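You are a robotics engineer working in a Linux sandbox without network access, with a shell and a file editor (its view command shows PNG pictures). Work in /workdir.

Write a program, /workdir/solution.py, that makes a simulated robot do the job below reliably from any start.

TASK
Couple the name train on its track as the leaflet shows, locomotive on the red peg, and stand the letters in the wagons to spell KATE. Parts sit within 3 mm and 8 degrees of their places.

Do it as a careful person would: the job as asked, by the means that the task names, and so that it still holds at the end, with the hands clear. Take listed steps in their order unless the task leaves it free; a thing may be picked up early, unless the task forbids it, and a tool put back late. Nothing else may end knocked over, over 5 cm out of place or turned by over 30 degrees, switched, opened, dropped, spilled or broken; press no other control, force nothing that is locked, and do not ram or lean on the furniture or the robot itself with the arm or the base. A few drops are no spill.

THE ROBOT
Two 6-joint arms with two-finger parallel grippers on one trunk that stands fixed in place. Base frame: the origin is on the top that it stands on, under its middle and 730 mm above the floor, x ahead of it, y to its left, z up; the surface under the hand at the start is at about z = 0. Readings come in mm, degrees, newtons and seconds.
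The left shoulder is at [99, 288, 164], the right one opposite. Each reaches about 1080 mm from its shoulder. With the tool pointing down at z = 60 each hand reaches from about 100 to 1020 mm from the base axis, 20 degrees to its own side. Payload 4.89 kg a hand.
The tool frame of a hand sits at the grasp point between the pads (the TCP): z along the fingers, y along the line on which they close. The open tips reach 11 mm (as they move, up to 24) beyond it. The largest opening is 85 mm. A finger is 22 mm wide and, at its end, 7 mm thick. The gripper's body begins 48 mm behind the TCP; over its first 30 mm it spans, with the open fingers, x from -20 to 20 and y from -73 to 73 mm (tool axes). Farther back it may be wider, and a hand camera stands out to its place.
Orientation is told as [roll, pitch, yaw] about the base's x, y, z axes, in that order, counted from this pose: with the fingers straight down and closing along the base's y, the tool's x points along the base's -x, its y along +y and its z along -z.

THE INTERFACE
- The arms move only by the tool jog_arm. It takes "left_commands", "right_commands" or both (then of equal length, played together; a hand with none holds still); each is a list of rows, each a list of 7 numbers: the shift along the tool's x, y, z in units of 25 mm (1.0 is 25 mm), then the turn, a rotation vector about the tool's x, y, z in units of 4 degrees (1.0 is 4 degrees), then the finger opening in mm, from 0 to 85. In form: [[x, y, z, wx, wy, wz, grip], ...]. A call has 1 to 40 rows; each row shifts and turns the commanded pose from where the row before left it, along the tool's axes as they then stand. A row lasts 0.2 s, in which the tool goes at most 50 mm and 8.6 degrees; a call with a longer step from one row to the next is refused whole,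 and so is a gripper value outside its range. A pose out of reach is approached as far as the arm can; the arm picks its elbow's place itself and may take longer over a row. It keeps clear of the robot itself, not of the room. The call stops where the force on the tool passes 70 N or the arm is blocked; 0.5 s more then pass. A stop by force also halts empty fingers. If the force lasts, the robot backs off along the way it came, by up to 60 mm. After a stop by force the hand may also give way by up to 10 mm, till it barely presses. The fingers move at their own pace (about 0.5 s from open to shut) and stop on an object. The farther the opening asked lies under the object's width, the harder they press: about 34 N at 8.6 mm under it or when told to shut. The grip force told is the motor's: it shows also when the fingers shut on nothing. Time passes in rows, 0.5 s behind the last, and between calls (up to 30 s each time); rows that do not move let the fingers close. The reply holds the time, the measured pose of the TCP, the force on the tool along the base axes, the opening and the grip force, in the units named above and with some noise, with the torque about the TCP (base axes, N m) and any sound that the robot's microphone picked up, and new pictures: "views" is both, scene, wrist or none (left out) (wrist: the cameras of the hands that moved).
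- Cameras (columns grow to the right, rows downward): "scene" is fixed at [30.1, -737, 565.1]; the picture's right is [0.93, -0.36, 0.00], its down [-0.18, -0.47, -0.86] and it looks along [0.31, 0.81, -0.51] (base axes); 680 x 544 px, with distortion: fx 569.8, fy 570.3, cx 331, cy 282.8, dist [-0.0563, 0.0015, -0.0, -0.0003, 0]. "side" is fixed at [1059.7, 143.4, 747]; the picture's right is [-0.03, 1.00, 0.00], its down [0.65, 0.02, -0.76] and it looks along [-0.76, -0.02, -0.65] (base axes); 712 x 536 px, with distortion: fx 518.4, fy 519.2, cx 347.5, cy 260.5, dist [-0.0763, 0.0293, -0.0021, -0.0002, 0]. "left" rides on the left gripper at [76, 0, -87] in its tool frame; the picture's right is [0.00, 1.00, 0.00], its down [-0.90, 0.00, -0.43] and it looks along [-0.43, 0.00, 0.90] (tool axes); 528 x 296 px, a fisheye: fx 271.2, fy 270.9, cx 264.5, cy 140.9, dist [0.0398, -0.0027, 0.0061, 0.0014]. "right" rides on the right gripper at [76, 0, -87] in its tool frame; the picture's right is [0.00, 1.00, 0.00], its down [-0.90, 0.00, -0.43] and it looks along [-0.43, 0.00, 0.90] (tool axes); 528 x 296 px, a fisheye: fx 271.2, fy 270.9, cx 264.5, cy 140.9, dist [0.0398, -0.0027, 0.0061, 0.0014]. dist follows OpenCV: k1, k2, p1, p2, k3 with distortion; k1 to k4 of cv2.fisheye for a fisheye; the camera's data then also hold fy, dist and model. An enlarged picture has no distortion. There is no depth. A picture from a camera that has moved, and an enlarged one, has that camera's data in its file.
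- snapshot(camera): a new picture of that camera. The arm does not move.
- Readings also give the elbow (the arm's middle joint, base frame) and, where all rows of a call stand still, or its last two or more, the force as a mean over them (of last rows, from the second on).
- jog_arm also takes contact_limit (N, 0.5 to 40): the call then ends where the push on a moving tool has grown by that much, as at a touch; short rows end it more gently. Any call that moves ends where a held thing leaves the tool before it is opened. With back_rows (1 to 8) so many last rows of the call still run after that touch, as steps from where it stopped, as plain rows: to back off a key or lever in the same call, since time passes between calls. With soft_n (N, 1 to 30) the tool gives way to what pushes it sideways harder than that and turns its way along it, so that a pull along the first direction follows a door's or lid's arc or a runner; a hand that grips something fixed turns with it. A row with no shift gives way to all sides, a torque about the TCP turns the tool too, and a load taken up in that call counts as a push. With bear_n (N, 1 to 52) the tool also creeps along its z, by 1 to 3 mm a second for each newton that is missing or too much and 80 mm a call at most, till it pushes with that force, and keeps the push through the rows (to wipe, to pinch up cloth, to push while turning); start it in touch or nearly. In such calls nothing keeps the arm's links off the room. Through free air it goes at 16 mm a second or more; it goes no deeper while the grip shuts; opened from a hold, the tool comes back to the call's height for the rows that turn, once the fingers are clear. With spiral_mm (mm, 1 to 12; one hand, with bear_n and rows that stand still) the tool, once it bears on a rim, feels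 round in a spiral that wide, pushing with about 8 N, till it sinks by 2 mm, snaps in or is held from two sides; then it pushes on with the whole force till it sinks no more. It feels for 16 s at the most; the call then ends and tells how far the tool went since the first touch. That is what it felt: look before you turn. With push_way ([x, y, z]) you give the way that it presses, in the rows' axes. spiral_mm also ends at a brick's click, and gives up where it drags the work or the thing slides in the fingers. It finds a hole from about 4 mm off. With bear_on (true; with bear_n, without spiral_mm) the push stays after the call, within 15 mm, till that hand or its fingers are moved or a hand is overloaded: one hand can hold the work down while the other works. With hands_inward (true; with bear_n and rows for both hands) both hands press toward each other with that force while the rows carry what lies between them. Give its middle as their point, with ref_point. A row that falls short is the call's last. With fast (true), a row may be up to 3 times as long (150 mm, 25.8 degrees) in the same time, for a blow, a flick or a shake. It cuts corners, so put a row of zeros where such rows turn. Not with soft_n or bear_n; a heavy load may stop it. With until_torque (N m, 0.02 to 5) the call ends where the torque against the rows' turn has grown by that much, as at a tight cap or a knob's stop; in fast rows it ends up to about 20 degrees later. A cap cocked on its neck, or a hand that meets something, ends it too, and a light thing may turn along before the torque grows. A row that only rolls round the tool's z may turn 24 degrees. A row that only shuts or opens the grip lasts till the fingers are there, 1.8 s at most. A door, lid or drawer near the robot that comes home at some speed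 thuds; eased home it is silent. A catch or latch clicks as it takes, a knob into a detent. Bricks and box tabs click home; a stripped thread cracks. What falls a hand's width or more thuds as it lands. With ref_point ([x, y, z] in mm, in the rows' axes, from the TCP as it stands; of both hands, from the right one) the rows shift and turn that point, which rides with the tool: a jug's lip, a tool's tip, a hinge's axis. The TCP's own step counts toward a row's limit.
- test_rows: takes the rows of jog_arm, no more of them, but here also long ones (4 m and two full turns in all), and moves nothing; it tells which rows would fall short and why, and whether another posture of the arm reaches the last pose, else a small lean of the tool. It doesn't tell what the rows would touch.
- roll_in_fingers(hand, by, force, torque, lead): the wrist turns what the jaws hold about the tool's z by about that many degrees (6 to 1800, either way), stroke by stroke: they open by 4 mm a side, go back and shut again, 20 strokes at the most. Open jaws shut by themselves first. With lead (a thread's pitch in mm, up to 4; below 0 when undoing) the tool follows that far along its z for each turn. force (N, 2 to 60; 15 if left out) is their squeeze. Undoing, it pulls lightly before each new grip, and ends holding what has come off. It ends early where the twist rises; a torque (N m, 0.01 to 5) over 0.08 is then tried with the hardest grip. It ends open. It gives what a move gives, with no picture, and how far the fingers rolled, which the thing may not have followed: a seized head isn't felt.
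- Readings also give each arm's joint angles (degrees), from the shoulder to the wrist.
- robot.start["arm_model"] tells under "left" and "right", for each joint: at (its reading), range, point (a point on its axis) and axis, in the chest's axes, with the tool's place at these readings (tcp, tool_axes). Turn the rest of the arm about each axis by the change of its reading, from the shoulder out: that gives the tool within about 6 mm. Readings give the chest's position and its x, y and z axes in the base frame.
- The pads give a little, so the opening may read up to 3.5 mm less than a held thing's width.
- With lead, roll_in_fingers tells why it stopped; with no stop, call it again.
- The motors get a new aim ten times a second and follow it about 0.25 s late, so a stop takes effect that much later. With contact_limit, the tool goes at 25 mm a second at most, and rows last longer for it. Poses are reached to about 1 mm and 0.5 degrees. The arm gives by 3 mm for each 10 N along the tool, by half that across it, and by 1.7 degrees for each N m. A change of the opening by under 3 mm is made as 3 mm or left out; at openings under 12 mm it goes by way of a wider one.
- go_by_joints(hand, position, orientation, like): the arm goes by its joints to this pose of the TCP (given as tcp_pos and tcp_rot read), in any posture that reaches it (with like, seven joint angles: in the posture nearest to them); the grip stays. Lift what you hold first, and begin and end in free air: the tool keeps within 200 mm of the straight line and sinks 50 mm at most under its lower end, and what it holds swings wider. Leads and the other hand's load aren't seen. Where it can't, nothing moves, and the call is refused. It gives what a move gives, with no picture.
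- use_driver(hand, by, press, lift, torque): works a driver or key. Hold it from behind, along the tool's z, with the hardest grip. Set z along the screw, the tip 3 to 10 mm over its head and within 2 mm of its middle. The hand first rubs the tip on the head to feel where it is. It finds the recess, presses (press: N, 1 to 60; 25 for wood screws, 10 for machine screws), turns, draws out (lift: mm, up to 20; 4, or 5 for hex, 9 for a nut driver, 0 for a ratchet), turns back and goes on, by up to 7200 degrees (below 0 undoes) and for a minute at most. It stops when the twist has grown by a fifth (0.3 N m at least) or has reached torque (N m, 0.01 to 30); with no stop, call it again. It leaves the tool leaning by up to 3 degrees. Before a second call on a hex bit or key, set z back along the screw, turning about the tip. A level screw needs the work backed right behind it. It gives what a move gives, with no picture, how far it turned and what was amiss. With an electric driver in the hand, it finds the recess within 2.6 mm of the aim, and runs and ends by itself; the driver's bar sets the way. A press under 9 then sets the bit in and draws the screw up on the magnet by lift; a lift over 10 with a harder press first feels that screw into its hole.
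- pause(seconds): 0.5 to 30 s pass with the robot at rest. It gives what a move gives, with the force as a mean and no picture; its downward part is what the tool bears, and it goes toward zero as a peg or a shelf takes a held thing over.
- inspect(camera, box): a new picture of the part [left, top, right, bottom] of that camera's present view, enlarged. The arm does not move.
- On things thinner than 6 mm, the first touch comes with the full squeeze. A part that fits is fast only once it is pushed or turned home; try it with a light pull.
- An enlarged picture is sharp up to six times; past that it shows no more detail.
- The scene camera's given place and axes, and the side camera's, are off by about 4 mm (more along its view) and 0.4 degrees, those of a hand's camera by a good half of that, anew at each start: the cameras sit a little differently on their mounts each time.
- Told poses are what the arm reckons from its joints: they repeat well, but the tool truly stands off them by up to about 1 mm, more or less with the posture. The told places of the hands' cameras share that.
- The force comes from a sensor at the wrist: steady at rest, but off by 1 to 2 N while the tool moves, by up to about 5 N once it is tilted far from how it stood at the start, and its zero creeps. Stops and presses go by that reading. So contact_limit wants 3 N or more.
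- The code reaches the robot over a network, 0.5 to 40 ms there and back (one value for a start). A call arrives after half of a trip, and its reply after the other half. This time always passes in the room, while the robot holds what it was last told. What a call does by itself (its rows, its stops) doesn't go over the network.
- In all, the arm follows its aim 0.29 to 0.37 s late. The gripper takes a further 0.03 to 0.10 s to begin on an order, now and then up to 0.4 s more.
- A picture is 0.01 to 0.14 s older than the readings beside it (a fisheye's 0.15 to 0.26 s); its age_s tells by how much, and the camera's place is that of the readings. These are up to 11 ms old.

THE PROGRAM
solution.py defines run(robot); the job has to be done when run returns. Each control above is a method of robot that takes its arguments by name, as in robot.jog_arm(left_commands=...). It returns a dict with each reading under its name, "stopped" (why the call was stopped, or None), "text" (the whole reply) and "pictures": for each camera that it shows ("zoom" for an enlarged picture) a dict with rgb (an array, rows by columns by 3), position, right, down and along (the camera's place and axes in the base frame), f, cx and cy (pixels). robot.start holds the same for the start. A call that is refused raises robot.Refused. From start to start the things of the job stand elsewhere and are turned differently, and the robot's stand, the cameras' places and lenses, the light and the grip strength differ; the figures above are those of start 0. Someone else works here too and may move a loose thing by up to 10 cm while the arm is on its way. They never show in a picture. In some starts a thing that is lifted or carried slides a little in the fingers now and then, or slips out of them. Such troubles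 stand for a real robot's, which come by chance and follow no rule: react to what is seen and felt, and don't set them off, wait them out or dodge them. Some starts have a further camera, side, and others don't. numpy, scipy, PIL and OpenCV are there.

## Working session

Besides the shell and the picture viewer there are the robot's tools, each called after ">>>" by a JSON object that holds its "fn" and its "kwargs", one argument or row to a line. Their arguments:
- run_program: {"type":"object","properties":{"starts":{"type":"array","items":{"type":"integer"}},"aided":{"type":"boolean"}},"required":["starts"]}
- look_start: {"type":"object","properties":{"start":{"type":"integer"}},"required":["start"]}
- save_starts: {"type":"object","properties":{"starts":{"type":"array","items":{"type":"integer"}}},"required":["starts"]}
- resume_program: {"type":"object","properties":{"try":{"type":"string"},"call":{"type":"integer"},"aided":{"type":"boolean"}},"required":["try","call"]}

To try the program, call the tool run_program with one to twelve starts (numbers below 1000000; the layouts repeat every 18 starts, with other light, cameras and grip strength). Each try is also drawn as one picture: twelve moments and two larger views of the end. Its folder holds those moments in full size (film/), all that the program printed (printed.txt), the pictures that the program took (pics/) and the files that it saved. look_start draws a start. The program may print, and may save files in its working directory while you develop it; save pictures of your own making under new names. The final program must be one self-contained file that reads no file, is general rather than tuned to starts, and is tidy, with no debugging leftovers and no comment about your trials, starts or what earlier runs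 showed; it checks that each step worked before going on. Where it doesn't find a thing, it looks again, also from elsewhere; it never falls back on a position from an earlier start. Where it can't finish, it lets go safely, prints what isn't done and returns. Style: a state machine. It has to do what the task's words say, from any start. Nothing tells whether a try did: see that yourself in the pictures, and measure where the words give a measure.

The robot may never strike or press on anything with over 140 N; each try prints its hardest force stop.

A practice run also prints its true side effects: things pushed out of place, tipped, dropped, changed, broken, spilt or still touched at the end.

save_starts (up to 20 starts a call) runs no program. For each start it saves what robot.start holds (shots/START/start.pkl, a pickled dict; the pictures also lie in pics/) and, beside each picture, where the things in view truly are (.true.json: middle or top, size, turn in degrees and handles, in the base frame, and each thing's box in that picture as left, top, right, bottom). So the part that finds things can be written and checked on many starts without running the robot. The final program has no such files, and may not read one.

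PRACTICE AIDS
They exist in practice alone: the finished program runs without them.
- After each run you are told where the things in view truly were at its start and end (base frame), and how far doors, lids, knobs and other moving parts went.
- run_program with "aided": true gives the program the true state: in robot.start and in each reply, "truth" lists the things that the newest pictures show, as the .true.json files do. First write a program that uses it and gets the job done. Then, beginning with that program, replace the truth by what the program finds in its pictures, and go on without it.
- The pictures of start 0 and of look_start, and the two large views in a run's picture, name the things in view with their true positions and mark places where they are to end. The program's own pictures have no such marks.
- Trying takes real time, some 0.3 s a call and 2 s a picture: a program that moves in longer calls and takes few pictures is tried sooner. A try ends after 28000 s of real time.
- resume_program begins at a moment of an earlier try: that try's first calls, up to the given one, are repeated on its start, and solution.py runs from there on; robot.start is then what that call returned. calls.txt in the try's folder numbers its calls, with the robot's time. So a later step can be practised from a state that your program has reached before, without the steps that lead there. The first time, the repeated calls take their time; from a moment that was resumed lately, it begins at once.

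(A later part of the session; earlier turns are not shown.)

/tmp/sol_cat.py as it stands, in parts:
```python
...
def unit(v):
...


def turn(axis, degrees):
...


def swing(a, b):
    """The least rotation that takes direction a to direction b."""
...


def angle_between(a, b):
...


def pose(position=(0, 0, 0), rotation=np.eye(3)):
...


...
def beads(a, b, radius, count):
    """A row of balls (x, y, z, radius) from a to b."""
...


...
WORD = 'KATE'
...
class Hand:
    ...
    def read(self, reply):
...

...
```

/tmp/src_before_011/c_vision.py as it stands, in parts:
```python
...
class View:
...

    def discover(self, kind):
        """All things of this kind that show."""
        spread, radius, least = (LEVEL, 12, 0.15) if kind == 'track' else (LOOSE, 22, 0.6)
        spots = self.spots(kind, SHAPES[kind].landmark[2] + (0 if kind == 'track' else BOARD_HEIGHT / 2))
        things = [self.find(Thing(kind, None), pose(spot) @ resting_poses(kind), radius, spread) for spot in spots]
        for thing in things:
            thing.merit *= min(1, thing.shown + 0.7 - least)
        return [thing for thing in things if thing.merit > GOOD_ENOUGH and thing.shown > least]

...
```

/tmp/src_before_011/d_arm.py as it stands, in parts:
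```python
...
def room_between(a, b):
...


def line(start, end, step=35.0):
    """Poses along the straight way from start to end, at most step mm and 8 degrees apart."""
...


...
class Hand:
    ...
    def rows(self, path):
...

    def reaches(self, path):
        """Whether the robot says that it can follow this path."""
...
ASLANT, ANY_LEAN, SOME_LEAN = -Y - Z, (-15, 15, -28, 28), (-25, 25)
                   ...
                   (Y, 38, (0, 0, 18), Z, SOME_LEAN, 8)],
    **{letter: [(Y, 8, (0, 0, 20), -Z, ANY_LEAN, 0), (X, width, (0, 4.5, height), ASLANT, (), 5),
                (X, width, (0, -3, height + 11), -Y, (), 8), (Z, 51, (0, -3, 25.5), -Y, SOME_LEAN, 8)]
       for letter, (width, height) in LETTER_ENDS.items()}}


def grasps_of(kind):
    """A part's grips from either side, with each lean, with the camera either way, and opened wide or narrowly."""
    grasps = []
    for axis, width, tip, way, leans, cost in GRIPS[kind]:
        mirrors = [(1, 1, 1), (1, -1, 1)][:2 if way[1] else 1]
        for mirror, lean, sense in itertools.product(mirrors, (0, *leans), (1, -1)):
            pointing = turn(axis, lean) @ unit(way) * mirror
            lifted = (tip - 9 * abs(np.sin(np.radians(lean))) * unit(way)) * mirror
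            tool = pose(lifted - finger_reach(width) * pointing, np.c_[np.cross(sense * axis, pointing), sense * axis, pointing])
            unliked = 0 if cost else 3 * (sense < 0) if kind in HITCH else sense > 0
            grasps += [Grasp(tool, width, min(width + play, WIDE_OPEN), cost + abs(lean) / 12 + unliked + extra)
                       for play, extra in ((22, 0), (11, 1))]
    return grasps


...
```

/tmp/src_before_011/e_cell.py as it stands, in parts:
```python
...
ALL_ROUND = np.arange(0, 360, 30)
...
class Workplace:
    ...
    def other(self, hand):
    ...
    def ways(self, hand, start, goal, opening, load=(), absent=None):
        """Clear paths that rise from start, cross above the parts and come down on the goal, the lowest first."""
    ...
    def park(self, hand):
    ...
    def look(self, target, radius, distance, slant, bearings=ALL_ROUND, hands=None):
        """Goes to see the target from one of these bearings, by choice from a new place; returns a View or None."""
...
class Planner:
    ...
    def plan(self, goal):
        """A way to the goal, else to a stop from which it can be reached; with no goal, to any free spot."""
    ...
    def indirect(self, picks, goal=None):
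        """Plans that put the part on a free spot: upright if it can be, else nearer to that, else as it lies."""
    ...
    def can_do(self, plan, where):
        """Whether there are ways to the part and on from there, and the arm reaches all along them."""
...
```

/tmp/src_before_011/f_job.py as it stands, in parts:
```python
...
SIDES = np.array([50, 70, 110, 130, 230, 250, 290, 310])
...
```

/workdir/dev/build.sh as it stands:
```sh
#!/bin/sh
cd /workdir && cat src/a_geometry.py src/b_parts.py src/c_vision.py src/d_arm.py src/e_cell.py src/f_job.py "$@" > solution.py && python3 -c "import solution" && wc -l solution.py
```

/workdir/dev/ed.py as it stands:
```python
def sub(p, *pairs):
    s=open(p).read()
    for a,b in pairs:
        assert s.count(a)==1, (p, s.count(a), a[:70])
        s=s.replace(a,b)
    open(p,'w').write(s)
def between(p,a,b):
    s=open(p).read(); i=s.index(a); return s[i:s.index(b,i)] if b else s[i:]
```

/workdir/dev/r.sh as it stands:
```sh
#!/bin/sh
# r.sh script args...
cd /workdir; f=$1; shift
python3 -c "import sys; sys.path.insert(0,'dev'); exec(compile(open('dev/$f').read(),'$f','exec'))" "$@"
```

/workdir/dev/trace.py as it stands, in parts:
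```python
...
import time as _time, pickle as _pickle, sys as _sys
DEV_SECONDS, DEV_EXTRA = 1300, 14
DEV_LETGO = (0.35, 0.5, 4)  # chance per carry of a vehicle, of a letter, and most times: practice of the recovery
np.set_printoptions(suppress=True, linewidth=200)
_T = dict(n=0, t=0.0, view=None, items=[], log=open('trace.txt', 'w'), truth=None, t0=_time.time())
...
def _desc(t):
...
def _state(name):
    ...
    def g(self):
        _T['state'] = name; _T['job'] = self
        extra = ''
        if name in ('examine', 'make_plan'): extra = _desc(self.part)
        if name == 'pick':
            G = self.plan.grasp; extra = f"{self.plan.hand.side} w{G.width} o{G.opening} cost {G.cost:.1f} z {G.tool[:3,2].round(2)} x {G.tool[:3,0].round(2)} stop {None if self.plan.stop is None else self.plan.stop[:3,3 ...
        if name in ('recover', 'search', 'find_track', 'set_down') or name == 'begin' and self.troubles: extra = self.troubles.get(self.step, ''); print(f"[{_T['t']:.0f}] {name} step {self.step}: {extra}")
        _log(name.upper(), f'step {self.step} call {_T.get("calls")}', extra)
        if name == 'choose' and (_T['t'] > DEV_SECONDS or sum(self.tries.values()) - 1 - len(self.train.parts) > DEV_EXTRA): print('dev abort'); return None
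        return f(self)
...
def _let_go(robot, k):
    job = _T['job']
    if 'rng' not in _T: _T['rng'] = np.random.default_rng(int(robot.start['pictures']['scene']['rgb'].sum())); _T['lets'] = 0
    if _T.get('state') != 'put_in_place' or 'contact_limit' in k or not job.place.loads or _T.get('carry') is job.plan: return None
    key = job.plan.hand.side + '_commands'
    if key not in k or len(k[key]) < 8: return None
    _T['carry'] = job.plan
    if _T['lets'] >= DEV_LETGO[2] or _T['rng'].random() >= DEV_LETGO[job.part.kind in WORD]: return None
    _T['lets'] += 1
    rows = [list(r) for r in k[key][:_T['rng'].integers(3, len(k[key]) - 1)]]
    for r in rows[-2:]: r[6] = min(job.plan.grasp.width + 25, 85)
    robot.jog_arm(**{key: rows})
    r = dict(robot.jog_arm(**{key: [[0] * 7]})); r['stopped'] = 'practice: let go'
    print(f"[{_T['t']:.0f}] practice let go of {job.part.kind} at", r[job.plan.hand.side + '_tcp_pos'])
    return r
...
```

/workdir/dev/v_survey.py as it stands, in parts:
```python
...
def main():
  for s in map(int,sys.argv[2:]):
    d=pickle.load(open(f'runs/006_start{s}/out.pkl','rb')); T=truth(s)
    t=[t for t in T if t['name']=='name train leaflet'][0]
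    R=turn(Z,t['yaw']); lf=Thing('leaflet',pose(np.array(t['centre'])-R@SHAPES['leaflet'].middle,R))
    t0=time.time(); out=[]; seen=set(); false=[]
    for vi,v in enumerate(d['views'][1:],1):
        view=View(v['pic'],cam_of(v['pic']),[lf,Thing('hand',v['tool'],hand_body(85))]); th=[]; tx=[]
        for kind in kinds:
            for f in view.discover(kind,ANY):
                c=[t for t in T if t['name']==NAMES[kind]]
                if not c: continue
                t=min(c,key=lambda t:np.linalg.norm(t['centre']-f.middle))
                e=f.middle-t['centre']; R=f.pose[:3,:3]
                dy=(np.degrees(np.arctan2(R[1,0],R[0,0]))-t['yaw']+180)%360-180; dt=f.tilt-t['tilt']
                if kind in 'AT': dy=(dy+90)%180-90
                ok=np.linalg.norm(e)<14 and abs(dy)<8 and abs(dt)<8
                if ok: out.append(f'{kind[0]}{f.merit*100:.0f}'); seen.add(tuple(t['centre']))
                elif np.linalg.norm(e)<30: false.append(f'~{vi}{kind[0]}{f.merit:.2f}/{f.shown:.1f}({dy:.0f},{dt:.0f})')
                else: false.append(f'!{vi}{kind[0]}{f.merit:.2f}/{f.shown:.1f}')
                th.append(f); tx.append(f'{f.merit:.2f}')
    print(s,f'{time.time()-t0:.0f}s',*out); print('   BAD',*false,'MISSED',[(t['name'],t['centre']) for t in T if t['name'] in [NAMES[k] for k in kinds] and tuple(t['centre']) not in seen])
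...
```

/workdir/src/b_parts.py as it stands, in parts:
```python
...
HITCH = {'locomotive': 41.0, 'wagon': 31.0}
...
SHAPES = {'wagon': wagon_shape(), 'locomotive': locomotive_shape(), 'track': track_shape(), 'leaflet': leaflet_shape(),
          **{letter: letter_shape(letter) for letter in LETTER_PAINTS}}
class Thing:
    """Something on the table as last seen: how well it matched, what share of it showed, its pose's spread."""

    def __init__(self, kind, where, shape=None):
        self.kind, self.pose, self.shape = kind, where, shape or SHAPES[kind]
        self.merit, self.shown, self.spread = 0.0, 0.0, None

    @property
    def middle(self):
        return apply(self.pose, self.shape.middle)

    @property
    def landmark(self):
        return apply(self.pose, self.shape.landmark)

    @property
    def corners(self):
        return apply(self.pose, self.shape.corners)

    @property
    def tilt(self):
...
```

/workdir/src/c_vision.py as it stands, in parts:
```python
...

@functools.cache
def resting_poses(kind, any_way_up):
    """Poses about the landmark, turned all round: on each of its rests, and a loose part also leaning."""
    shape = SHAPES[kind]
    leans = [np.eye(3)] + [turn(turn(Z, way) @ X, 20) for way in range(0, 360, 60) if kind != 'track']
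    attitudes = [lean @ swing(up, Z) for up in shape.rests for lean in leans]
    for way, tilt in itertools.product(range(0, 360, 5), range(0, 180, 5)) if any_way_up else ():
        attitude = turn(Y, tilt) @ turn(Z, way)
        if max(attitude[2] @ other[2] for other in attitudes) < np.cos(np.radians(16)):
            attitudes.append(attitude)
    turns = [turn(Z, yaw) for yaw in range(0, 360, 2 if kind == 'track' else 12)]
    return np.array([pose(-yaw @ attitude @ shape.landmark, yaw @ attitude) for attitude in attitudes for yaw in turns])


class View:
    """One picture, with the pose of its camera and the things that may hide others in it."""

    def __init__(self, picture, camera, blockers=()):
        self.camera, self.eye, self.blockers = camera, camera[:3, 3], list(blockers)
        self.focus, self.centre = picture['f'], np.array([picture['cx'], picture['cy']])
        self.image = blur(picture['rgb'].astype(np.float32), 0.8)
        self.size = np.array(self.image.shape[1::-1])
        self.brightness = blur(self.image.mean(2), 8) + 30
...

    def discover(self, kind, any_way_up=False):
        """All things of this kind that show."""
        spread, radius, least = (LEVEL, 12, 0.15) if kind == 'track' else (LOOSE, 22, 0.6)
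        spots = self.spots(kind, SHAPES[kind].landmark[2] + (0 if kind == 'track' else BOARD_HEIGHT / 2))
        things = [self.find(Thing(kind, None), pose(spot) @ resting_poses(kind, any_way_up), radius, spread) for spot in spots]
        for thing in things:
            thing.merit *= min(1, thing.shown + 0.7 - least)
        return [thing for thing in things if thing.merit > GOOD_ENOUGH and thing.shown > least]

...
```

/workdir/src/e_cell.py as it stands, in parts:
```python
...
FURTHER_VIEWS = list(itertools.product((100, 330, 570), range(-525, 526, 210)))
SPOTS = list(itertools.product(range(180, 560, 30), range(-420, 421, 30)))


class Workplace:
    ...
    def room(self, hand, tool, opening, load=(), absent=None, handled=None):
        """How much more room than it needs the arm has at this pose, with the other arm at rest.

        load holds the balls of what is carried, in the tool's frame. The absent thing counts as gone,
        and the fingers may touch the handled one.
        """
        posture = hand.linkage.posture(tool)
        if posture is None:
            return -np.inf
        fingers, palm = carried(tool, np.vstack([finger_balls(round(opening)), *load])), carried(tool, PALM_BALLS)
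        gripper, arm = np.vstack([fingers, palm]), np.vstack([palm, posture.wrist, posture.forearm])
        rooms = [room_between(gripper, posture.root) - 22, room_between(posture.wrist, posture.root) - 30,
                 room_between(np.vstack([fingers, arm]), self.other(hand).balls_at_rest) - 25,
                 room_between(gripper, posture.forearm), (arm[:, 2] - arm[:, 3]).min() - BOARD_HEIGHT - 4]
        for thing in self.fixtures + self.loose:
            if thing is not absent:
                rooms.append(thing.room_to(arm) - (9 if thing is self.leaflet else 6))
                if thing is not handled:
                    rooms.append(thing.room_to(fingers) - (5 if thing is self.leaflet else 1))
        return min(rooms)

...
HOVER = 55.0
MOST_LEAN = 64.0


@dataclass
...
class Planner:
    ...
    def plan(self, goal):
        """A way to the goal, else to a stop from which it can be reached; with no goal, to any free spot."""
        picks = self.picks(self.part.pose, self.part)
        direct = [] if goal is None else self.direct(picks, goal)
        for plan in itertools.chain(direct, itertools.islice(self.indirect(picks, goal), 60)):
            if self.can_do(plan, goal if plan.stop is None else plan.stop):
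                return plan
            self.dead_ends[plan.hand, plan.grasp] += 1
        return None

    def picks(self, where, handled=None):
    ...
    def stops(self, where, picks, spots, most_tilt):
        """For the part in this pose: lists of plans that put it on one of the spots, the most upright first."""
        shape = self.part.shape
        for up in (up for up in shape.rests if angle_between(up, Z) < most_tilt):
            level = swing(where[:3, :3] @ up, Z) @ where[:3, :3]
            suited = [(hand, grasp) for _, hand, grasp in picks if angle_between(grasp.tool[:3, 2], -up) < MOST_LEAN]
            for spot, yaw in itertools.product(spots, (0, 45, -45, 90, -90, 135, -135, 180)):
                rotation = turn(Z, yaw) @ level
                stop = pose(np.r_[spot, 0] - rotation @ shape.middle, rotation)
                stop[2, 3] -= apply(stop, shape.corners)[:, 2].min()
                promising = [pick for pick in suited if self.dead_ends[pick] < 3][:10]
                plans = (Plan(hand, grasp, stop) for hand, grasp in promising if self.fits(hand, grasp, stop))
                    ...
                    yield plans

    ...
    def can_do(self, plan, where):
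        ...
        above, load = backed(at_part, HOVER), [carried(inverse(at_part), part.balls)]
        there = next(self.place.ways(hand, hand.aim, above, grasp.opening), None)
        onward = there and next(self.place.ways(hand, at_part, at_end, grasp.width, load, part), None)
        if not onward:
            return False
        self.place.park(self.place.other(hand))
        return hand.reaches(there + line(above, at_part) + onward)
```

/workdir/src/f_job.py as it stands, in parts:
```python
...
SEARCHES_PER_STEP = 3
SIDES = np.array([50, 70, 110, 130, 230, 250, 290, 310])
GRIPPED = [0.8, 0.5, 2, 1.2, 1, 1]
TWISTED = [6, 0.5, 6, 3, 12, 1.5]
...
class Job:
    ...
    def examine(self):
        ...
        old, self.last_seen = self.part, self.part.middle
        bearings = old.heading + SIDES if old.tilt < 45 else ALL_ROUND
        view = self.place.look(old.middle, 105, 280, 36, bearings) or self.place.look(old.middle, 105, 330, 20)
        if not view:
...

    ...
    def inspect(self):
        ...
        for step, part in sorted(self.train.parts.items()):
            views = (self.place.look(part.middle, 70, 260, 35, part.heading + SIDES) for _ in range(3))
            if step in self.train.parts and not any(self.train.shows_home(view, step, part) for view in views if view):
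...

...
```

```bash
cd /workdir; sed -i 's/view.discover(kind,ANY)/view.discover(kind)/; s/^import os; ANY=.*; ims=\[\]/ims=[]/' dev/v_survey.py; python3 - <<'E'
import sys; sys.path.insert(0,'dev')
from ed import *
sub('src/c_vision.py',
(between('src/c_vision.py','@functools.cache\ndef resting_poses','class View'),
'''@functools.cache
def resting_poses(kind):
    """Poses about the landmark, turned all round: on each of its rests, and a loose part also any other way up."""
    shape = SHAPES[kind]
    attitudes = [swing(up, Z) for up in shape.rests]
    for tilt, way in itertools.product(range(0, 180, 4), range(0, 360, 5)) if kind != 'track' else ():
        attitude = turn(Y, tilt) @ turn(Z, way)
        if (np.array(attitudes)[:, 2] @ attitude[2]).max() < np.cos(np.radians(17)):
            attitudes.append(attitude)
    turns = [turn(Z, yaw) for yaw in range(0, 360, 2 if kind == 'track' else 12)]
    return np.array([pose(-yaw @ attitude @ shape.landmark, yaw @ attitude) for attitude in attitudes for yaw in turns])


'''),
("def discover(self, kind, any_way_up=False):","def discover(self, kind):"),
("resting_poses(kind, any_way_up), radius","resting_poses(kind), radius"))

sub('src/b_parts.py',
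(between('src/b_parts.py','    @property\n    def heading','    @property\n    def balls'),
'''    @property
    def sides(self):
        """The bearings from which one of its long sides shows well."""
        return np.degrees(np.arctan2(self.pose[1, 1], self.pose[0, 1])) + np.array([-40, -20, 20, 40, 140, 160, 200, 220])

'''))
sub('src/f_job.py',
("SIDES = np.array([50, 70, 110, 130, 230, 250, 290, 310])\n",""),
("""        bearings = old.heading + SIDES if old.tilt < 45 else ALL_ROUND
        view = self.place.look(old.middle, 105, 280, 36, bearings) or""","""        view = self.place.look(old.middle, 105, 280, 36, old.sides) or"""),
("part.heading + SIDES","part.sides"))

sub('src/d_arm.py',
("""    **{letter: [(Y, 8, (0, 0, 20), -Z, ANY_LEAN, 0), (X, width, (0, 4.5, height), ASLANT, (), 5),
                (X, width, (0, -3, height + 11), -Y, (), 8), (Z, 51, (0, -3, 25.5), -Y, SOME_LEAN, 8)]
""","""    **{letter: [(Y, 8, (0, 0, 20), -Z, ANY_LEAN, 0),
                (Y, 8, (0, 0, 22), -X - Z, (-10, 10), 4), (Y, 8, (0, 0, 28), Z - X, (-25,), 5),
                (X, width, (0, 4.5, height), ASLANT, (), 5), (Y, 8, (-3, 0, 24), -X, (-15, 15), 8),
                (X, width, (0, -3, height + 11), -Y, (), 8), (Z, 51, (0, -3, 25.5), -Y, SOME_LEAN, 8)]
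"""),
("""        mirrors = [(1, 1, 1), (1, -1, 1)][:2 if way[1] else 1]
""","""        mirrors = [(1, 1, 1), (-1, 1, 1) if way[0] else (1, -1, 1)][:1 + way[:2].any()]
"""))

sub('src/e_cell.py',
("SPOTS = list(itertools.product(range(180, 560, 30), range(-420, 421, 30)))\n",
"SPOTS = list(itertools.product(range(180, 560, 30), range(-420, 421, 30)))\nMAST = beads((0, 0, 20), (0, 0, 800), 35, 20)\n"),
("""                 room_between(np.vstack([fingers, arm]), self.other(hand).balls_at_rest) - 25,
""","""                 room_between(np.vstack([fingers, arm]), self.other(hand).balls_at_rest) - 25, room_between(arm, MAST),
"""),
("MOST_LEAN = 64.0\n","MOST_LEAN = 64.0\nMOST_DEAD_ENDS = 3\n"),
("""        for plan in itertools.chain(direct, itertools.islice(self.indirect(picks, goal), 60)):
            if self.can_do(plan, goal if plan.stop is None else plan.stop):
                return plan
            self.dead_ends[plan.hand, plan.grasp] += 1
        return None
""","""        plans = itertools.chain(direct, self.indirect(picks, goal))
        return next((plan for plan in plans if self.can_do(plan, goal if plan.stop is None else plan.stop)), None)
"""),
("""        \"\"\"For the part in this pose: lists of plans that put it on one of the spots, the most upright first.\"\"\"
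        shape = self.part.shape
        for up in (up for up in shape.rests if angle_between(up, Z) < most_tilt):
""","""        \"\"\"For the part in this pose: lists of plans that put it on one of the spots, the most upright first.

        It may be let go a little tipped, the way in which its base is wide, since it then rocks upright.
        \"\"\"
        shape = self.part.shape
        tipped = [unit(Z + slope * (Y if self.part.kind in HITCH else X)) for slope in (-0.35, 0.35)]
        for up in (up for up in (Z, *tipped, *shape.rests[1:]) if angle_between(up, Z) < most_tilt):
"""),
("self.dead_ends[pick] < 3]","self.dead_ends[pick] < MOST_DEAD_ENDS]"),
(between('src/e_cell.py',"        there = next(self.place.ways(hand, hand.aim, above",None),
'''        there = next(self.place.ways(hand, hand.aim, above, grasp.opening), None)
        if there:
            there += line(above, at_part)
            self.place.park(self.place.other(hand))
        if not there or not hand.reaches(there):
            self.dead_ends[hand, grasp] = MOST_DEAD_ENDS
            return False
        self.dead_ends[hand, grasp] += 1
        onward = next(self.place.ways(hand, at_part, at_end, grasp.width, load, part), None)
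        return bool(onward) and hand.reaches(there + onward)
'''))
E
grep -n "heading\|ALL_ROUND" src/*.py dev/trace.py; dev/r.sh o_grasp.py K A T E | grep " 8 " | cut -c1-200
```

```text
src/d_arm.py:86:        heading = np.arctan2(y, x) + self.sign * np.arcsin(min(1, self.wrist_offset / np.hypot(x, y)))
src/d_arm.py:87:        forward = np.array([np.cos(heading), np.sin(heading), 0])
src/e_cell.py:83:ALL_ROUND = np.arange(0, 360, 30)
src/e_cell.py:185:    def look(self, target, radius, distance, slant, bearings=ALL_ROUND, hands=None):
src/f_job.py:110:    def look_at_peg(self, bearings=ALL_ROUND, hands=None):
K 8 [ 0.  0. -1.] | 3.8 n1635 c[-1. -4. 35.] 3.8 n1635 c[-1.  4. 35.] | room [11.0, 5.5] body 0 floor 20.0/19.8@0
K 8 [ 0.26  0.   -0.97] | 3.8 n1767 c[-6. -4. 36.] 3.8 n1767 c[-6.  4. 36.] | room [11.0, 5.5] body -1 floor 19.5/19.9@15
K 8 [-0.26  0.   -0.97] | 3.8 n1397 c[ 2. -4. 36.] 3.8 n1397 c[ 2.  4. 36.] | room [11.0, 5.5] body -1 floor 19.5/19.9@15
K 8 [ 0.47  0.   -0.88] | 3.8 n1696 c[-8. -4. 36.] 3.8 n1696 c[-8.  4. 36.] | room [11.0, 5.5] body -1 floor 19.1/19.9@28 7.3/8.0@62
K 8 [-0.47  0.   -0.88] | 3.8 n1260 c[ 2. -4. 37.] 3.8 n1260 c[ 2.  4. 37.] | room [11.0, 5.5] body -1 floor 19.1/19.9@28 7.3/8.0@62
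K 8 [-0.71  0.   -0.71] | 3.8 n1001 c[ 4. -4. 31.] 3.8 n1001 c[ 4.  4. 31.] | room [11.0, 5.5] body 0 floor 14.2/15.2@45 9.2/10.2@45
K 8 [-0.57  0.   -0.82] | 3.8 n1120 c[ 4. -4. 36.] 3.8 n1120 c[ 4.  4. 36.] | room [11.0, 5.5] body -2 floor 16.8/17.7@35 9.1/9.9@55
K 8 [-0.82  0.   -0.57] | 3.8 n606 c[ 3. -4. 26.] 3.8 n606 c[ 3.  4. 26.] | room [11.0, 5.5] body 4 floor 14.1/14.9@55 11.8/12.7@35
K 8 [ 0.71  0.   -0.71] | 3.8 n1751 c[-9. -4. 33.] 3.8 n1751 c[-9.  4. 33.] | room [11.0, 5.5] body 0 floor 14.2/15.2@45 9.2/10.2@45
K 8 [ 0.57  0.   -0.82] | 3.8 n1741 c[-9. -4. 34.] 3.8 n1741 c[-9.  4. 34.] | room [11.0, 5.5] body -1 floor 16.8/17.7@35 9.1/9.9@55
K 8 [ 0.82  0.   -0.57] | 3.8 n1484 c[-10.  -4.  31.] 3.8 n1484 c[-10.   4.  31.] | room [11.0, 5.5] body 2 floor 14.1/14.9@55 11.8/12.7@35
K 8 [-0.71  0.    0.71] | 3.8 n1099 c[ 7. -4. 15.] 3.8 n1099 c[ 7.  4. 15.] | room [11.0, 5.5] body -1 floor 9.2/10.2@45 15.2/16.2@45
K 8 [-0.94  0.    0.34] | 3.8 n589 c[ 7. -4. 17.] 3.8 n589 c[ 7.  4. 17.] | room [11.0, 5.5] body 5 floor 15.9/16.6@20
K 8 [0.71 0.   0.71] | 3.8 n1588 c[-9. -4. 19.] 3.8 n1588 c[-9.  4. 19.] | room [11.0, 5.5] body 0 floor 9.2/10.2@45 15.2/16.2@45
K 8 [0.94 0.   0.34] | 3.8 n1026 c[-12.  -4.  23.] 3.8 n1026 c[-12.   4.  23.] | room [11.0, 5.5] body 3 floor 15.9/16.6@20
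K 8 [-1.  0.  0.] | 3.8 n800 c[ 4. -4. 22.] 3.8 n800 c[ 4.  4. 22.] | room [11.0, 5.5] body 5 floor 14.0/13.8@0
K 8 [-0.97  0.   -0.26] | 3.8 n663 c[ 3. -4. 24.] 3.8 n663 c[ 3.  4. 24.] | room [11.0, 5.5] body 5 floor 13.5/13.9@15
K 8 [-0.97  0.    0.26] | 3.8 n773 c[ 6. -4. 18.] 3.8 n773 c[ 6.  4. 18.] | room [11.0, 5.5] body 4 floor 13.5/13.9@15
K 8 [1. 0. 0.] | 3.8 n1378 c[-8. -4. 26.] 3.8 n1378 c[-8.  4. 26.] | room [11.0, 5.5] body 2 floor 14.0/13.8@0
K 8 [ 0.97  0.   -0.26] | 3.8 n1334 c[-9. -4. 29.] 3.8 n1334 c[-9.  4. 29.] | room [11.0, 5.5] body 3 floor 13.5/13.9@15
K 8 [0.97 0.   0.26] | 3.8 n1201 c[-10.  -4.  23.] 3.8 n1201 c[-10.   4.  23.] | room [11.0, 5.5] body 2 floor 13.5/13.9@15
A 8 [ 0.  0. -1.] | 3.8 n2050 c[ 0. -4. 34.] 3.8 n2050 c[ 0.  4. 34.] | room [11.0, 5.5] body -1 floor 20.0/19.8@0
A 8 [ 0.26  0.   -0.97] | 3.8 n1773 c[-1. -4. 35.] 3.8 n1773 c[-1.  4. 35.] | room [11.0, 5.5] body -1 floor 19.5/19.9@15
A 8 [-0.26  0.   -0.97] | 3.8 n1773 c[ 1. -4. 35.] 3.8 n1773 c[ 1.  4. 35.] | room [11.0, 5.5] body -1 floor 19.5/19.9@15
A 8 [ 0.47  0.   -0.88] | 3.8 n1397 c[-3. -4. 34.] 3.8 n1397 c[-3.  4. 34.] | room [11.0, 5.5] body 2 floor 19.1/19.9@28
A 8 [-0.47  0.   -0.88] | 3.8 n1397 c[ 3. -4. 34.] 3.8 n1397 c[ 3.  4. 34.] | room [11.0, 5.5] body 2 floor 19.1/19.9@28
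A 8 [-0.71  0.   -0.71] | 3.8 n1153 c[ 5. -4. 28.] 3.8 n1153 c[ 5.  4. 28.] | room [11.0, 5.5] body 4 floor 14.2/15.2@45 2.7/3.4@62
A 8 [-0.57  0.   -0.82] | 3.8 n1161 c[ 4. -4. 31.] 3.8 n1161 c[ 4.  4. 31.] | room [11.0, 5.5] body 3 floor 16.8/17.7@35
A 8 [-0.82  0.   -0.57] | 3.8 n952 c[ 6. -4. 27.] 3.8 n952 c[ 6.  4. 27.] | room [11.0, 5.5] body 5 floor 14.1/14.9@55 4.4/5.3@52
A 8 [ 0.71  0.   -0.71] | 3.8 n1153 c[-5. -4. 28.] 3.8 n1153 c[-5.  4. 28.] | room [11.0, 5.5] body 4 floor 14.2/15.2@45 2.7/3.4@62
A 8 [ 0.57  0.   -0.82] | 3.8 n1161 c[-4. -4. 31.] 3.8 n1161 c[-4.  4. 31.] | room [11.0, 5.5] body 3 floor 16.8/17.7@35
A 8 [ 0.82  0.   -0.57] | 3.8 n952 c[-6. -4. 27.] 3.8 n952 c[-6.  4. 27.] | room [11.0, 5.5] body 5 floor 14.1/14.9@55 4.4/5.3@52
A 8 [-0.71  0.    0.71] | 3.8 n1512 c[ 7. -4. 18.] 3.8 n1512 c[ 7.  4. 18.] | room [11.0, 5.5] body -1 floor 5.5/6.3@28 15.2/16.2@45
A 8 [-0.94  0.    0.34] | 3.8 n943 c[ 9. -4. 21.] 3.8 n943 c[ 9.  4. 21.] | room [11.0, 5.5] body 4 floor 13.5/13.4@3
A 8 [0.71 0.   0.71] | 3.8 n1512 c[-7. -4. 18.] 3.8 n1512 c[-7.  4. 18.] | room [11.0, 5.5] body -1 floor 5.5/6.3@28 15.2/16.2@45
A 8 [0.94 0.   0.34] | 3.8 n943 c[-9. -4. 21.] 3.8 n943 c[-9.  4. 21.] | room [11.0, 5.5] body 4 floor 13.5/13.4@3
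A 24 [ 0.   -0.71 -0.71] | 12.0 n12 c[-12.   3.  25.] 12.0 n12 c[12.  3. 25.] | room [10.9, 5.3] body 8 floor 16.2/17.2@45 0.7/1.7@45
A 8 [-1.  0.  0.] | 3.8 n1126 c[ 6. -4. 24.] 3.8 n1126 c[ 6.  4. 24.] | room [11.0, 5.5] body 4 floor 5.7/6.2@17
A 8 [-0.97  0.   -0.26] | 3.8 n973 c[ 6. -4. 26.] 3.8 n973 c[ 6.  4. 26.] | room [11.0, 5.5] body 5 floor 5.3/6.2@32
A 8 [-0.97  0.    0.26] | 3.8 n1102 c[ 8. -4. 21.] 3.8 n1102 c[ 8.  4. 21.] | room [11.0, 5.5] body 3 floor 10.7/10.7@2
A 8 [1. 0. 0.] | 3.8 n1126 c[-6. -4. 24.] 3.8 n1126 c[-6.  4. 24.] | room [11.0, 5.5] body 4 floor 5.7/6.2@17
A 8 [ 0.97  0.   -0.26] | 3.8 n973 c[-6. -4. 26.] 3.8 n973 c[-6.  4. 26.] | room [11.0, 5.5] body 5 floor 5.3/6.2@32
A 8 [0.97 0.   0.26] | 3.8 n1102 c[-8. -4. 21.] 3.8 n1102 c[-8.  4. 21.] | room [11.0, 5.5] body 3 floor 10.7/10.7@2
T 8 [ 0.  0. -1.] | 3.8 n1639 c[ 0. -4. 39.] 3.8 n1639 c[ 0.  4. 39.] | room [11.0, 5.5] body -1 floor 20.0/19.8@0
T 8 [ 0.26  0.   -0.97] | 3.8 n1578 c[-3. -4. 40.] 3.8 n1578 c[-3.  4. 40.] | room [11.0, 5.5] body -1 floor 19.5/19.9@15
T 8 [-0.26  0.   -0.97] | 3.8 n1578 c[ 3. -4. 40.] 3.8 n1578 c[ 3.  4. 40.] | room [11.0, 5.5] body -1 floor 19.5/19.9@15
T 8 [ 0.47  0.   -0.88] | 3.8 n1335 c[-4. -4. 39.] 3.8 n1335 c[-4.  4. 39.] | room [11.0, 5.5] body -1 floor 19.1/19.9@28 7.3/8.0@62
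T 8 [-0.47  0.   -0.88] | 3.8 n1335 c[ 4. -4. 39.] 3.8 n1335 c[ 4.  4. 39.] | room [11.0, 5.5] body -1 floor 19.1/19.9@28 7.3/8.0@62
T 8 [-0.71  0.   -0.71] | 3.8 n913 c[ 5. -4. 35.] 3.8 n913 c[ 5.  4. 35.] | room [11.0, 5.5] body 0 floor 14.2/15.2@45 9.2/10.2@45
T 8 [-0.57  0.   -0.82] | 3.8 n1101 c[ 5. -4. 38.] 3.8 n1101 c[ 5.  4. 38.] | room [11.0, 5.5] body -1 floor 16.8/17.7@35 9.1/9.9@55
T 8 [-0.82  0.   -0.57] | 3.8 n547 c[ 4. -4. 32.] 3.8 n547 c[ 4.  4. 32.] | room [11.0, 5.5] body 4 floor 14.1/14.9@55 11.8/12.7@35
T 8 [ 0.71  0.   -0.71] | 3.8 n913 c[-5. -4. 35.] 3.8 n913 c[-5.  4. 35.] | room [11.0, 5.5] body 0 floor 14.2/15.2@45 9.2/10.2@45
T 8 [ 0.57  0.   -0.82] | 3.8 n1101 c[-5. -4. 38.] 3.8 n1101 c[-5.  4. 38.] | room [11.0, 5.5] body -1 floor 16.8/17.7@35 9.1/9.9@55
T 8 [ 0.82  0.   -0.57] | 3.8 n547 c[-4. -4. 32.] 3.8 n547 c[-4.  4. 32.] | room [11.0, 5.5] body 4 floor 14.1/14.9@55 11.8/12.7@35
T 8 [-0.71  0.    0.71] | 3.8 n911 c[ 4. -4. 16.] 3.8 n911 c[ 4.  4. 16.] | room [11.0, 5.5] body 1 floor 9.2/10.2@45 15.2/16.2@45
T 8 [-0.94  0.    0.34] | 3.8 n244 c[ 3. -4. 20.] 3.8 n244 c[ 3.  4. 20.] | room [11.0, 5.5] body 5 floor 15.9/16.6@20
T 8 [0.71 0.   0.71] | 3.8 n911 c[-4. -4. 16.] 3.8 n911 c[-4.  4. 16.] | room [11.0, 5.5] body 1 floor 9.2/10.2@45 15.2/16.2@45
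T 8 [0.94 0.   0.34] | 3.8 n244 c[-3. -4. 20.] 3.8 n244 c[-3.  4. 20.] | room [11.0, 5.5] body 5 floor 15.9/16.6@20
T 8 [-1.  0.  0.] | 3.8 n720 c[ 1. -4. 24.] 3.8 n720 c[ 1.  4. 24.] | room [11.0, 5.5] body 5 floor 14.0/13.8@0
T 8 [-0.97  0.   -0.26] | 3.8 n537 c[ 2. -4. 27.] 3.8 n537 c[ 2.  4. 27.] | room [11.0, 5.5] body 6 floor 13.5/13.9@15
T 8 [-0.97  0.    0.26] | 3.8 n549 c[ 2. -4. 21.] 3.8 n549 c[ 2.  4. 21.] | room [11.0, 5.5] body 5 floor 13.5/13.9@15
T 8 [1. 0. 0.] | 3.8 n720 c[-1. -4. 24.] 3.8 n720 c[-1.  4. 24.] | room [11.0, 5.5] body 5 floor 14.0/13.8@0
T 8 [ 0.97  0.   -0.26] | 3.8 n537 c[-2. -4. 27.] 3.8 n537 c[-2.  4. 27.] | room [11.0, 5.5] body 6 floor 13.5/13.9@15
T 8 [0.97 0.   0.26] | 3.8 n549 c[-2. -4. 21.] 3.8 n549 c[-2.  4. 21.] | room [11.0, 5.5] body 5 floor 13.5/13.9@15
E 8 [ 0.  0. -1.] | 3.8 n1757 c[-2. -4. 38.] 3.8 n1757 c[-2.  4. 38.] | room [11.0, 5.5] body -1 floor 20.0/19.8@0
E 8 [ 0.26  0.   -0.97] | 3.8 n1926 c[-5. -4. 37.] 3.8 n1926 c[-5.  4. 37.] | room [11.0, 5.5] body -1 floor 19.5/19.9@15
E 8 [-0.26  0.   -0.97] | 3.8 n1445 c[ 2. -4. 38.] 3.8 n1445 c[ 2.  4. 38.] | room [11.0, 5.5] body -1 floor 19.5/19.9@15
E 8 [ 0.47  0.   -0.88] | 3.8 n1764 c[-6. -4. 36.] 3.8 n1764 c[-6.  4. 36.] | room [11.0, 5.5] body -1 floor 19.1/19.9@28 5.3/6.0@62
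E 8 [-0.47  0.   -0.88] | 3.8 n1188 c[ 4. -4. 38.] 3.8 n1188 c[ 4.  4. 38.] | room [11.0, 5.5] body -1 floor 19.1/19.9@28 5.3/6.0@62
E 8 [-0.71  0.   -0.71] | 3.8 n821 c[ 5. -4. 33.] 3.8 n821 c[ 5.  4. 33.] | room [11.0, 5.5] body 1 floor 14.2/15.2@45 7.2/8.2@45
E 8 [-0.57  0.   -0.82] | 3.8 n965 c[ 5. -4. 37.] 3.8 n965 c[ 5.  4. 37.] | room [11.0, 5.5] body -0 floor 16.8/17.7@35 7.1/7.9@55
E 8 [-0.82  0.   -0.57] | 3.8 n583 c[ 5. -4. 30.] 3.8 n583 c[ 5.  4. 30.] | room [11.0, 5.5] body 5 floor 14.1/14.9@55 9.8/10.7@35
E 8 [ 0.71  0.   -0.71] | 3.8 n1553 c[-8. -4. 32.] 3.8 n1553 c[-8.  4. 32.] | room [11.0, 5.5] body 1 floor 14.2/15.2@45 7.2/8.2@45
E 8 [ 0.57  0.   -0.82] | 3.8 n1652 c[-8. -4. 34.] 3.8 n1652 c[-8.  4. 34.] | room [11.0, 5.5] body -0 floor 16.8/17.7@35 7.1/7.9@55
E 8 [ 0.82  0.   -0.57] | 3.8 n1313 c[-8. -4. 30.] 3.8 n1313 c[-8.  4. 30.] | room [11.0, 5.5] body 3 floor 14.1/14.9@55 9.8/10.7@35
E 8 [-0.71  0.    0.71] | 3.8 n1125 c[ 8. -4. 16.] 3.8 n1125 c[ 8.  4. 16.] | room [11.0, 5.5] body 1 floor 7.2/8.2@45 15.2/16.2@45
E 8 [-0.94  0.    0.34] | 3.8 n585 c[ 8. -4. 20.] 3.8 n585 c[ 8.  4. 20.] | room [11.0, 5.5] body 4 floor 13.9/14.6@20
E 8 [0.71 0.   0.71] | 3.8 n1534 c[-9. -4. 18.] 3.8 n1534 c[-9.  4. 18.] | room [11.0, 5.5] body 1 floor 7.2/8.2@45 15.2/16.2@45
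E 8 [0.94 0.   0.34] | 3.8 n1045 c[-10.  -4.  22.] 3.8 n1045 c[-10.   4.  22.] | room [11.0, 5.5] body 4 floor 13.9/14.6@20
E 8 [-1.  0.  0.] | 3.8 n792 c[ 5. -4. 24.] 3.8 n792 c[ 5.  4. 24.] | room [11.0, 5.5] body 4 floor 12.0/11.8@0
E 8 [-0.97  0.   -0.26] | 3.8 n591 c[ 5. -4. 27.] 3.8 n591 c[ 5.  4. 27.] | room [11.0, 5.5] body 5 floor 11.5/11.9@15
E 8 [-0.97  0.    0.26] | 3.8 n823 c[ 6. -4. 20.] 3.8 n823 c[ 6.  4. 20.] | room [11.0, 5.5] body 3 floor 11.5/11.9@15
E 8 [1. 0. 0.] | 3.8 n1285 c[-7. -4. 24.] 3.8 n1285 c[-7.  4. 24.] | room [11.0, 5.5] body 3 floor 12.0/11.8@0
E 8 [ 0.97  0.   -0.26] | 3.8 n1208 c[-8. -4. 27.] 3.8 n1208 c[-8.  4. 27.] | room [11.0, 5.5] body 3 floor 11.5/11.9@15
E 8 [0.97 0.   0.26] | 3.8 n1238 c[-8. -4. 21.] 3.8 n1238 c[-8.  4. 21.] | room [11.0, 5.5] body 3 floor 11.5/11.9@15
```

```bash
cd /workdir; sed -i 's/(Y, 8, (0, 0, 28), Z - X, (-25,), 5)/(Y, 8, (0, 0, 28), Z - X, (), 5)/' src/d_arm.py; (timeout 550 dev/r.sh o_fall.py 1 60 > /tmp/f1.txt 2>&1 & timeout 550 dev/r.sh o_fall.py 2 60 v > /tmp/f2.txt 2>&1; wait); cat /tmp/f1.txt; echo; cat /tmp/f2.txt
```

```text
0s 49 L12 st6 A [ 245. -350.   11.] tilt107 FAIL picks 0 rooms L:14
0s 57 L12 st8 E [ 347. -368.   26.] tilt180 FAIL picks 0 rooms 
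bad 2

4s 0 L15 st2 wagon [251. 317.  18.] tilt113 r74(34)>113 r46(44)>19 l26(54)
1s 1 L5 st7 T [ 361. -289.   17.] tilt90 l8(34)
2s 2 L12 st0 locomotive [361. 191.  17.] tilt96 l64(50)>0 l23(42)
0s 3 L16 st8 E [ 388. -218.    4.] tilt90 r30(34)
5s 4 L8 st4 wagon [396. 336.  15.] tilt180 r74(38)>113 r46(48)>19 l26(58)
3s 5 L9 st0 locomotive [235.  70.  28.] tilt180 l38(24)>180 r65(28)>96 r64(44)>0 l23(48)
3s 6 L13 st0 locomotive [225.  40.  28.] tilt180 r65(30)>96 r64(34)>0 l23(52)
2s 7 L1 st0 locomotive [440. 184.  17.] tilt96 l64(46)>0 l23(60)
1s 8 L11 st0 locomotive [383. 178.  17.] tilt96 l64(28)
3s 9 L17 st6 A [ 295. -175.   11.] tilt107 l8(32)>19 l8(56)
5s 10 L1 st2 wagon [275. 102.  18.] tilt113 l74(56)>113 r46(50)>19 r26(64)
2s 11 L11 st5 K [ 413. -250.    4.] tilt90 r51(22)>90 l34(32)
2s 12 L13 st3 wagon [287. 371.  18.] tilt113 l46(30)>19 l26(56)
3s 13 L12 st4 wagon [433. 325.  15.] tilt180 l74(50)>113 l46(42)>19 r26(58)
2s 14 L3 st2 wagon [195. 107.  18.] tilt113 l46(46)>19 l26(60)
1s 15 L16 st7 T [ 440. -130.    4.] tilt90 r51(16)>90 l34(32)
1s 16 L15 st8 E [ 334. -290.    4.] tilt90 r30(24)>90 r30(26)
1s 17 L6 st8 E [ 406. -228.    4.] tilt90 r30(32)>90 l30(32)
5s 18 L12 st2 wagon [235.   1.  18.] tilt113 l74(50)>113 r46(36)>19 l26(50)
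3s 19 L7 st2 wagon [286. 122.  18.] tilt113 l46(52)>19 r26(64)
4s 20 L11 st3 wagon [287. -43.  18.] tilt113 l74(40)>113 r46(50)>19 r26(54)
2s 21 L1 st0 locomotive [478. 218.  28.] tilt180 l65(30)>96 l64(36)>0 l23(42)
1s 22 L12 st5 K [ 274. -262.   17.] tilt90 r8(29)
5s 23 L2 st4 wagon [301.  -8.  18.] tilt113 l74(40)>113 l46(60)>19 r26(52)
4s 24 L15 st4 wagon [362. 327.  18.] tilt113 l74(28)>113 r46(38)>19 r26(44)
3s 25 L8 st3 wagon [458. 374.  15.] tilt180 l74(30)>113 l46(36)>19 l26(60)
1s 26 L11 st6 A [ 286. -193.    4.] tilt90 r24(32)
0s 27 L13 st5 K [ 419. -315.   26.] tilt180 FAIL picks 0 rooms E:10
4s 28 L2 st2 wagon [287. 115.  18.] tilt113 l74(50)>113 r46(54)>19 r26(54)
3s 29 L3 st7 T [ 298. -401.   17.] tilt90 r8(20)>90 r8(28)>0 l8(62)
3s 30 L11 st1 wagon [460.  43.  18.] tilt113 l46(48)>19 l26(52)
1s 31 L0 st5 K [ 356. -187.   26.] tilt180 r8(8)>90 r8(40)
1s 32 L7 st7 T [ 331. -420.    4.] tilt90 r51(24)>90 l34(22)
4s 33 L2 st4 wagon [302. -69.  18.] tilt113 l74(48)>113 r46(52)>19 r26(40)
2s 34 L11 st4 wagon [493. 297.  18.] tilt113 l46(36)>19 l26(54)
2s 35 L16 st7 T [ 469. -101.   17.] tilt90 r8(28)>19 r8(62)
0s 36 L1 st8 E [ 477. -348.   15.] tilt90 r8(32)
1s 37 L5 st0 locomotive [439. 289.  17.] tilt96 l64(44)
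4s 38 L14 st1 wagon [281. 103.  18.] tilt113 l74(40)>113 r46(60)>19 l26(46)
3s 39 L8 st1 wagon [351. 226.  18.] tilt113 l46(34)>19 l26(60)
6s 40 L8 st1 wagon [321. 249.  15.] tilt180 r74(44)>113 r46(56)>19 l26(62)
0s 41 L5 st8 E [ 392. -346.   15.] tilt90 r8(24)
1s 42 L10 st5 K [ 245. -162.   26.] tilt180 l8(4)>90 r8(50)
2s 43 L7 st7 T [ 420. -414.   17.] tilt90 r8(16)>19 r8(62)
0s 44 L12 st6 A [ 252. -365.    4.] tilt90 FAIL picks 0 rooms L:11
1s 45 L10 st6 A [ 243. -177.    4.] tilt90 r24(14)
2s 46 L5 st7 T [ 292. -334.   17.] tilt90 r8(20)>90 l8(24)>19 l8(60)
4s 47 L10 st1 wagon [160.  44.  15.] tilt180 l74(36)>113 r46(42)>19 l26(54)
1s 48 L0 st8 E [ 316. -153.   26.] tilt180 r8(4)>90 r8(40)
4s 49 L5 st1 wagon [447. 140.  15.] tilt180 l74(50)>113 r46(52)>19 r26(56)
1s 50 L10 st7 T [ 302. -337.   17.] tilt90 r8(32)
3s 51 L10 st5 K [ 328. -360.   17.] tilt90 r8(18)>19 r8(68)
2s 52 L3 st2 wagon [216. 139.  18.] tilt113 r46(46)>19 l26(48)
3s 53 L3 st8 E [ 375. -233.    4.] tilt90 r51(24)>90 l30(24)>0 l8(52)
2s 54 L3 st6 A [ 262. -209.   11.] tilt107 l8(20)>19 l8(56)
3s 55 L14 st1 wagon [235. 192.  18.] tilt113 l74(32)>113 l46(42)>19 l26(64)
5s 56 L5 st2 wagon [429. 105.  18.] tilt113 l74(40)>113 l46(46)>19 l26(52)
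2s 57 L10 st1 wagon [159.  50.  18.] tilt113 l46(28)>19 l26(48)
1s 58 L12 st7 T [ 221. -171.   26.] tilt180 l8(8)>90 r8(50)
3s 59 L9 st3 wagon [265. 152.  18.] tilt113 r74(30)>113 r46(46)>19 r26(50)
bad 2
```

```bash
cd /workdir; python3 - <<'E'
import sys; sys.path.insert(0,'dev')
from ed import *
sub('src/d_arm.py',
("""(Y, 8, (0, 0, 28), Z - X, (), 5),
                (X, width, (0, 4.5, height), ASLANT, (), 5), (Y, 8, (-3, 0, 24), -X, (-15, 15), 8),
""","""(Y, 8, (0, 0, 28), Z - X, (), 5),
                (X, width, (0, 4.5, height), ASLANT, (), 5),
                (Y, 8, (-3, 0, 24), -X, (-15, 15), 8), (Y, 8, (0, 0, 30), Z, SOME_LEAN, 8),
"""))
sub('dev/trace.py',
("""    for r in rows[-2:]: r[6]""","""    if job.part.kind in WORD and _T['rng'].random() < 0.6:
        rows += [[0, 0, 0, 2.0, 0, 0, 0.0] for _ in range(3)] + [[0] * 7 for _ in range(4)]
    for r in rows[-2:]: r[6]"""),
("rows = [list(r) for r in k[key][:_T['rng'].integers(3, len(k[key]) - 1)]]","rows = [list(r) for r in k[key][:min(30, _T['rng'].integers(3, len(k[key]) - 1))]]"),
("DEV_SECONDS, DEV_EXTRA = 1300, 14","DEV_SECONDS, DEV_EXTRA = 1500, 18"),
("DEV_LETGO = (0.35, 0.5, 4)","DEV_LETGO = (0.25, 0.5, 4)"),
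("extra = _desc(self.part)","extra = _desc(self.part) + f' up {self.part.pose[2,:3].round(2)}'"))
E
dev/build.sh dev/trace.py; rm -f trace.txt; dev/r.sh o_plan.py 0 1 2 3 4 5 6 7 8 9 10 11 12 13 14 15 16 17
```

```text
1860 solution.py
0 11s l:l0.0(18) w:l0.0(60) w:l5.0(26)>[239. 151.] w:r0.0(46) w:l0.0(42) w:l3.0(18) K:r0.0(66) A:r0.0(60) T:r0.0(64) E:r0.0(66)
1 7s l:l0.0(56) w:l0.0(56) w:l0.0(60) w:l0.0(38) w:l1.2(24) K:r0.0(58) A:r0.0(44) T:r0.0(62) E:r0.0(60)
2 7s l:l0.0(56) w:l0.0(52) w:l0.0(64) w:l0.0(60) w:l0.0(32) K:r0.0(54) A:r0.0(44) T:r0.0(60) E:r0.0(60)
3 8s l:l5.0(22)>[329. 240.] l:r0.0(48) w:l0.0(42) w:l0.0(52) w:r2.3(10) w:l2.3(28) K:r0.0(66) A:l2.3(14) T:r0.0(64) E:r0.0(58)
4 7s l:l0.0(44) w:l0.0(64) w:l0.0(34) w:l0.0(38) w:r4.2(8) K:r0.0(62) A:r0.0(44) T:r0.0(60) E:r0.0(60)
5 8s l:l5.0(30) w:l0.0(68) w:l0.0(68) w:l0.0(42) w:r0.0(54) K:r0.0(58) A:r1.2(40) T:r0.0(62) E:r0.0(60)
6 8s l:l0.0(28) w:r0.0(52) w:l0.0(54) w:l0.0(28) w:l0.0(26) K:r0.0(74) A:r0.0(66) T:r0.0(68) E:r0.0(72)
7 8s l:l0.0(44) w:l0.0(66) w:l0.0(56) w:r2.3(22) w:l0.0(64) K:r0.0(54) A:r0.0(40) T:r0.0(60) E:r0.0(60)
8 8s l:l0.0(62) w:l0.0(56) w:l0.0(44) w:l3.0(46) w:l0.0(30) K:r0.0(64) A:r0.0(60) T:r0.0(62) E:r0.0(66)
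9 7s l:r0.0(42) w:l0.0(44) w:l0.0(44) w:r0.0(40) w:l0.0(48) K:r0.0(58) A:r2.3(14) T:r0.0(62) E:r0.0(60)
10 9s l:l0.0(44) w:l0.0(36) w:l0.0(60) w:l0.0(42) w:l5.0(18)>[180.  61.] w:r0.0(40) K:r0.0(54) A:r2.3(14) T:r0.0(62) E:r0.0(58)
11 8s l:l0.0(28) w:l0.0(36) w:l0.0(70) w:l1.2(34) w:l0.0(52) K:r0.0(58) A:r0.0(56) T:r0.0(62) E:r0.0(60)
12 7s l:l0.0(44) w:l0.0(46) w:l0.0(44) w:l0.0(40) w:l0.0(36) K:r0.0(62) A:l2.3(18) T:r0.0(66) E:r0.0(64)
13 8s l:l0.0(44) w:l0.0(66) w:l0.0(60) w:r0.0(34) w:l0.0(40) K:r0.0(62) A:r0.0(56) T:r0.0(62) E:r0.0(60)
14 7s l:l5.0(26) w:r0.0(40) w:l0.0(48) w:r1.2(10) w:l0.0(28) K:r0.0(66) A:r0.0(60) T:r0.0(62) E:r0.0(64)
15 7s l:l0.0(28) w:l0.0(48) w:l0.0(52) w:l0.0(42) w:l0.0(38) K:r0.0(70) A:l1.2(32) T:r0.0(64) E:r0.0(68)
16 8s l:l0.0(36) w:l0.0(60) w:l0.0(66) w:r1.2(26) w:l0.0(36) K:r0.0(66) A:r0.0(60) T:r0.0(64) E:r0.0(66)
17 7s l:l0.0(54) w:l0.0(52) w:l1.2(30) w:l0.0(34) w:l1.2(22) K:r0.0(70) A:r0.0(60) T:r0.0(64) E:r0.0(62)
```

```bash
cd /workdir; mkdir -p /tmp/w0 && cd /tmp/w0 && ln -sfn /tmp/src_before_011 src && ln -sfn /workdir/dev dev && ln -sfn /workdir/shots shots && python3 -c "import sys; sys.path.insert(0,'dev'); exec(compile(open('dev/o_plan.py').read(),'o_plan','exec'))" 0 10
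```

```text
0 12s l:l0.0(18) w:l0.0(80) w:l5.0(28)>[240. 151.] w:l0.0(56) w:l0.0(48) w:l3.0(20) K:r0.0(42) A:r0.0(34) T:r0.0(38) E:r0.0(40)
10 8s l:l0.0(44) w:l0.0(56) w:l0.0(70) w:l0.0(42) w:l5.0(18)>[180.  61.] w:r0.0(60) K:r0.0(34) A:r2.3(12) T:r0.0(32) E:r0.0(34)
```

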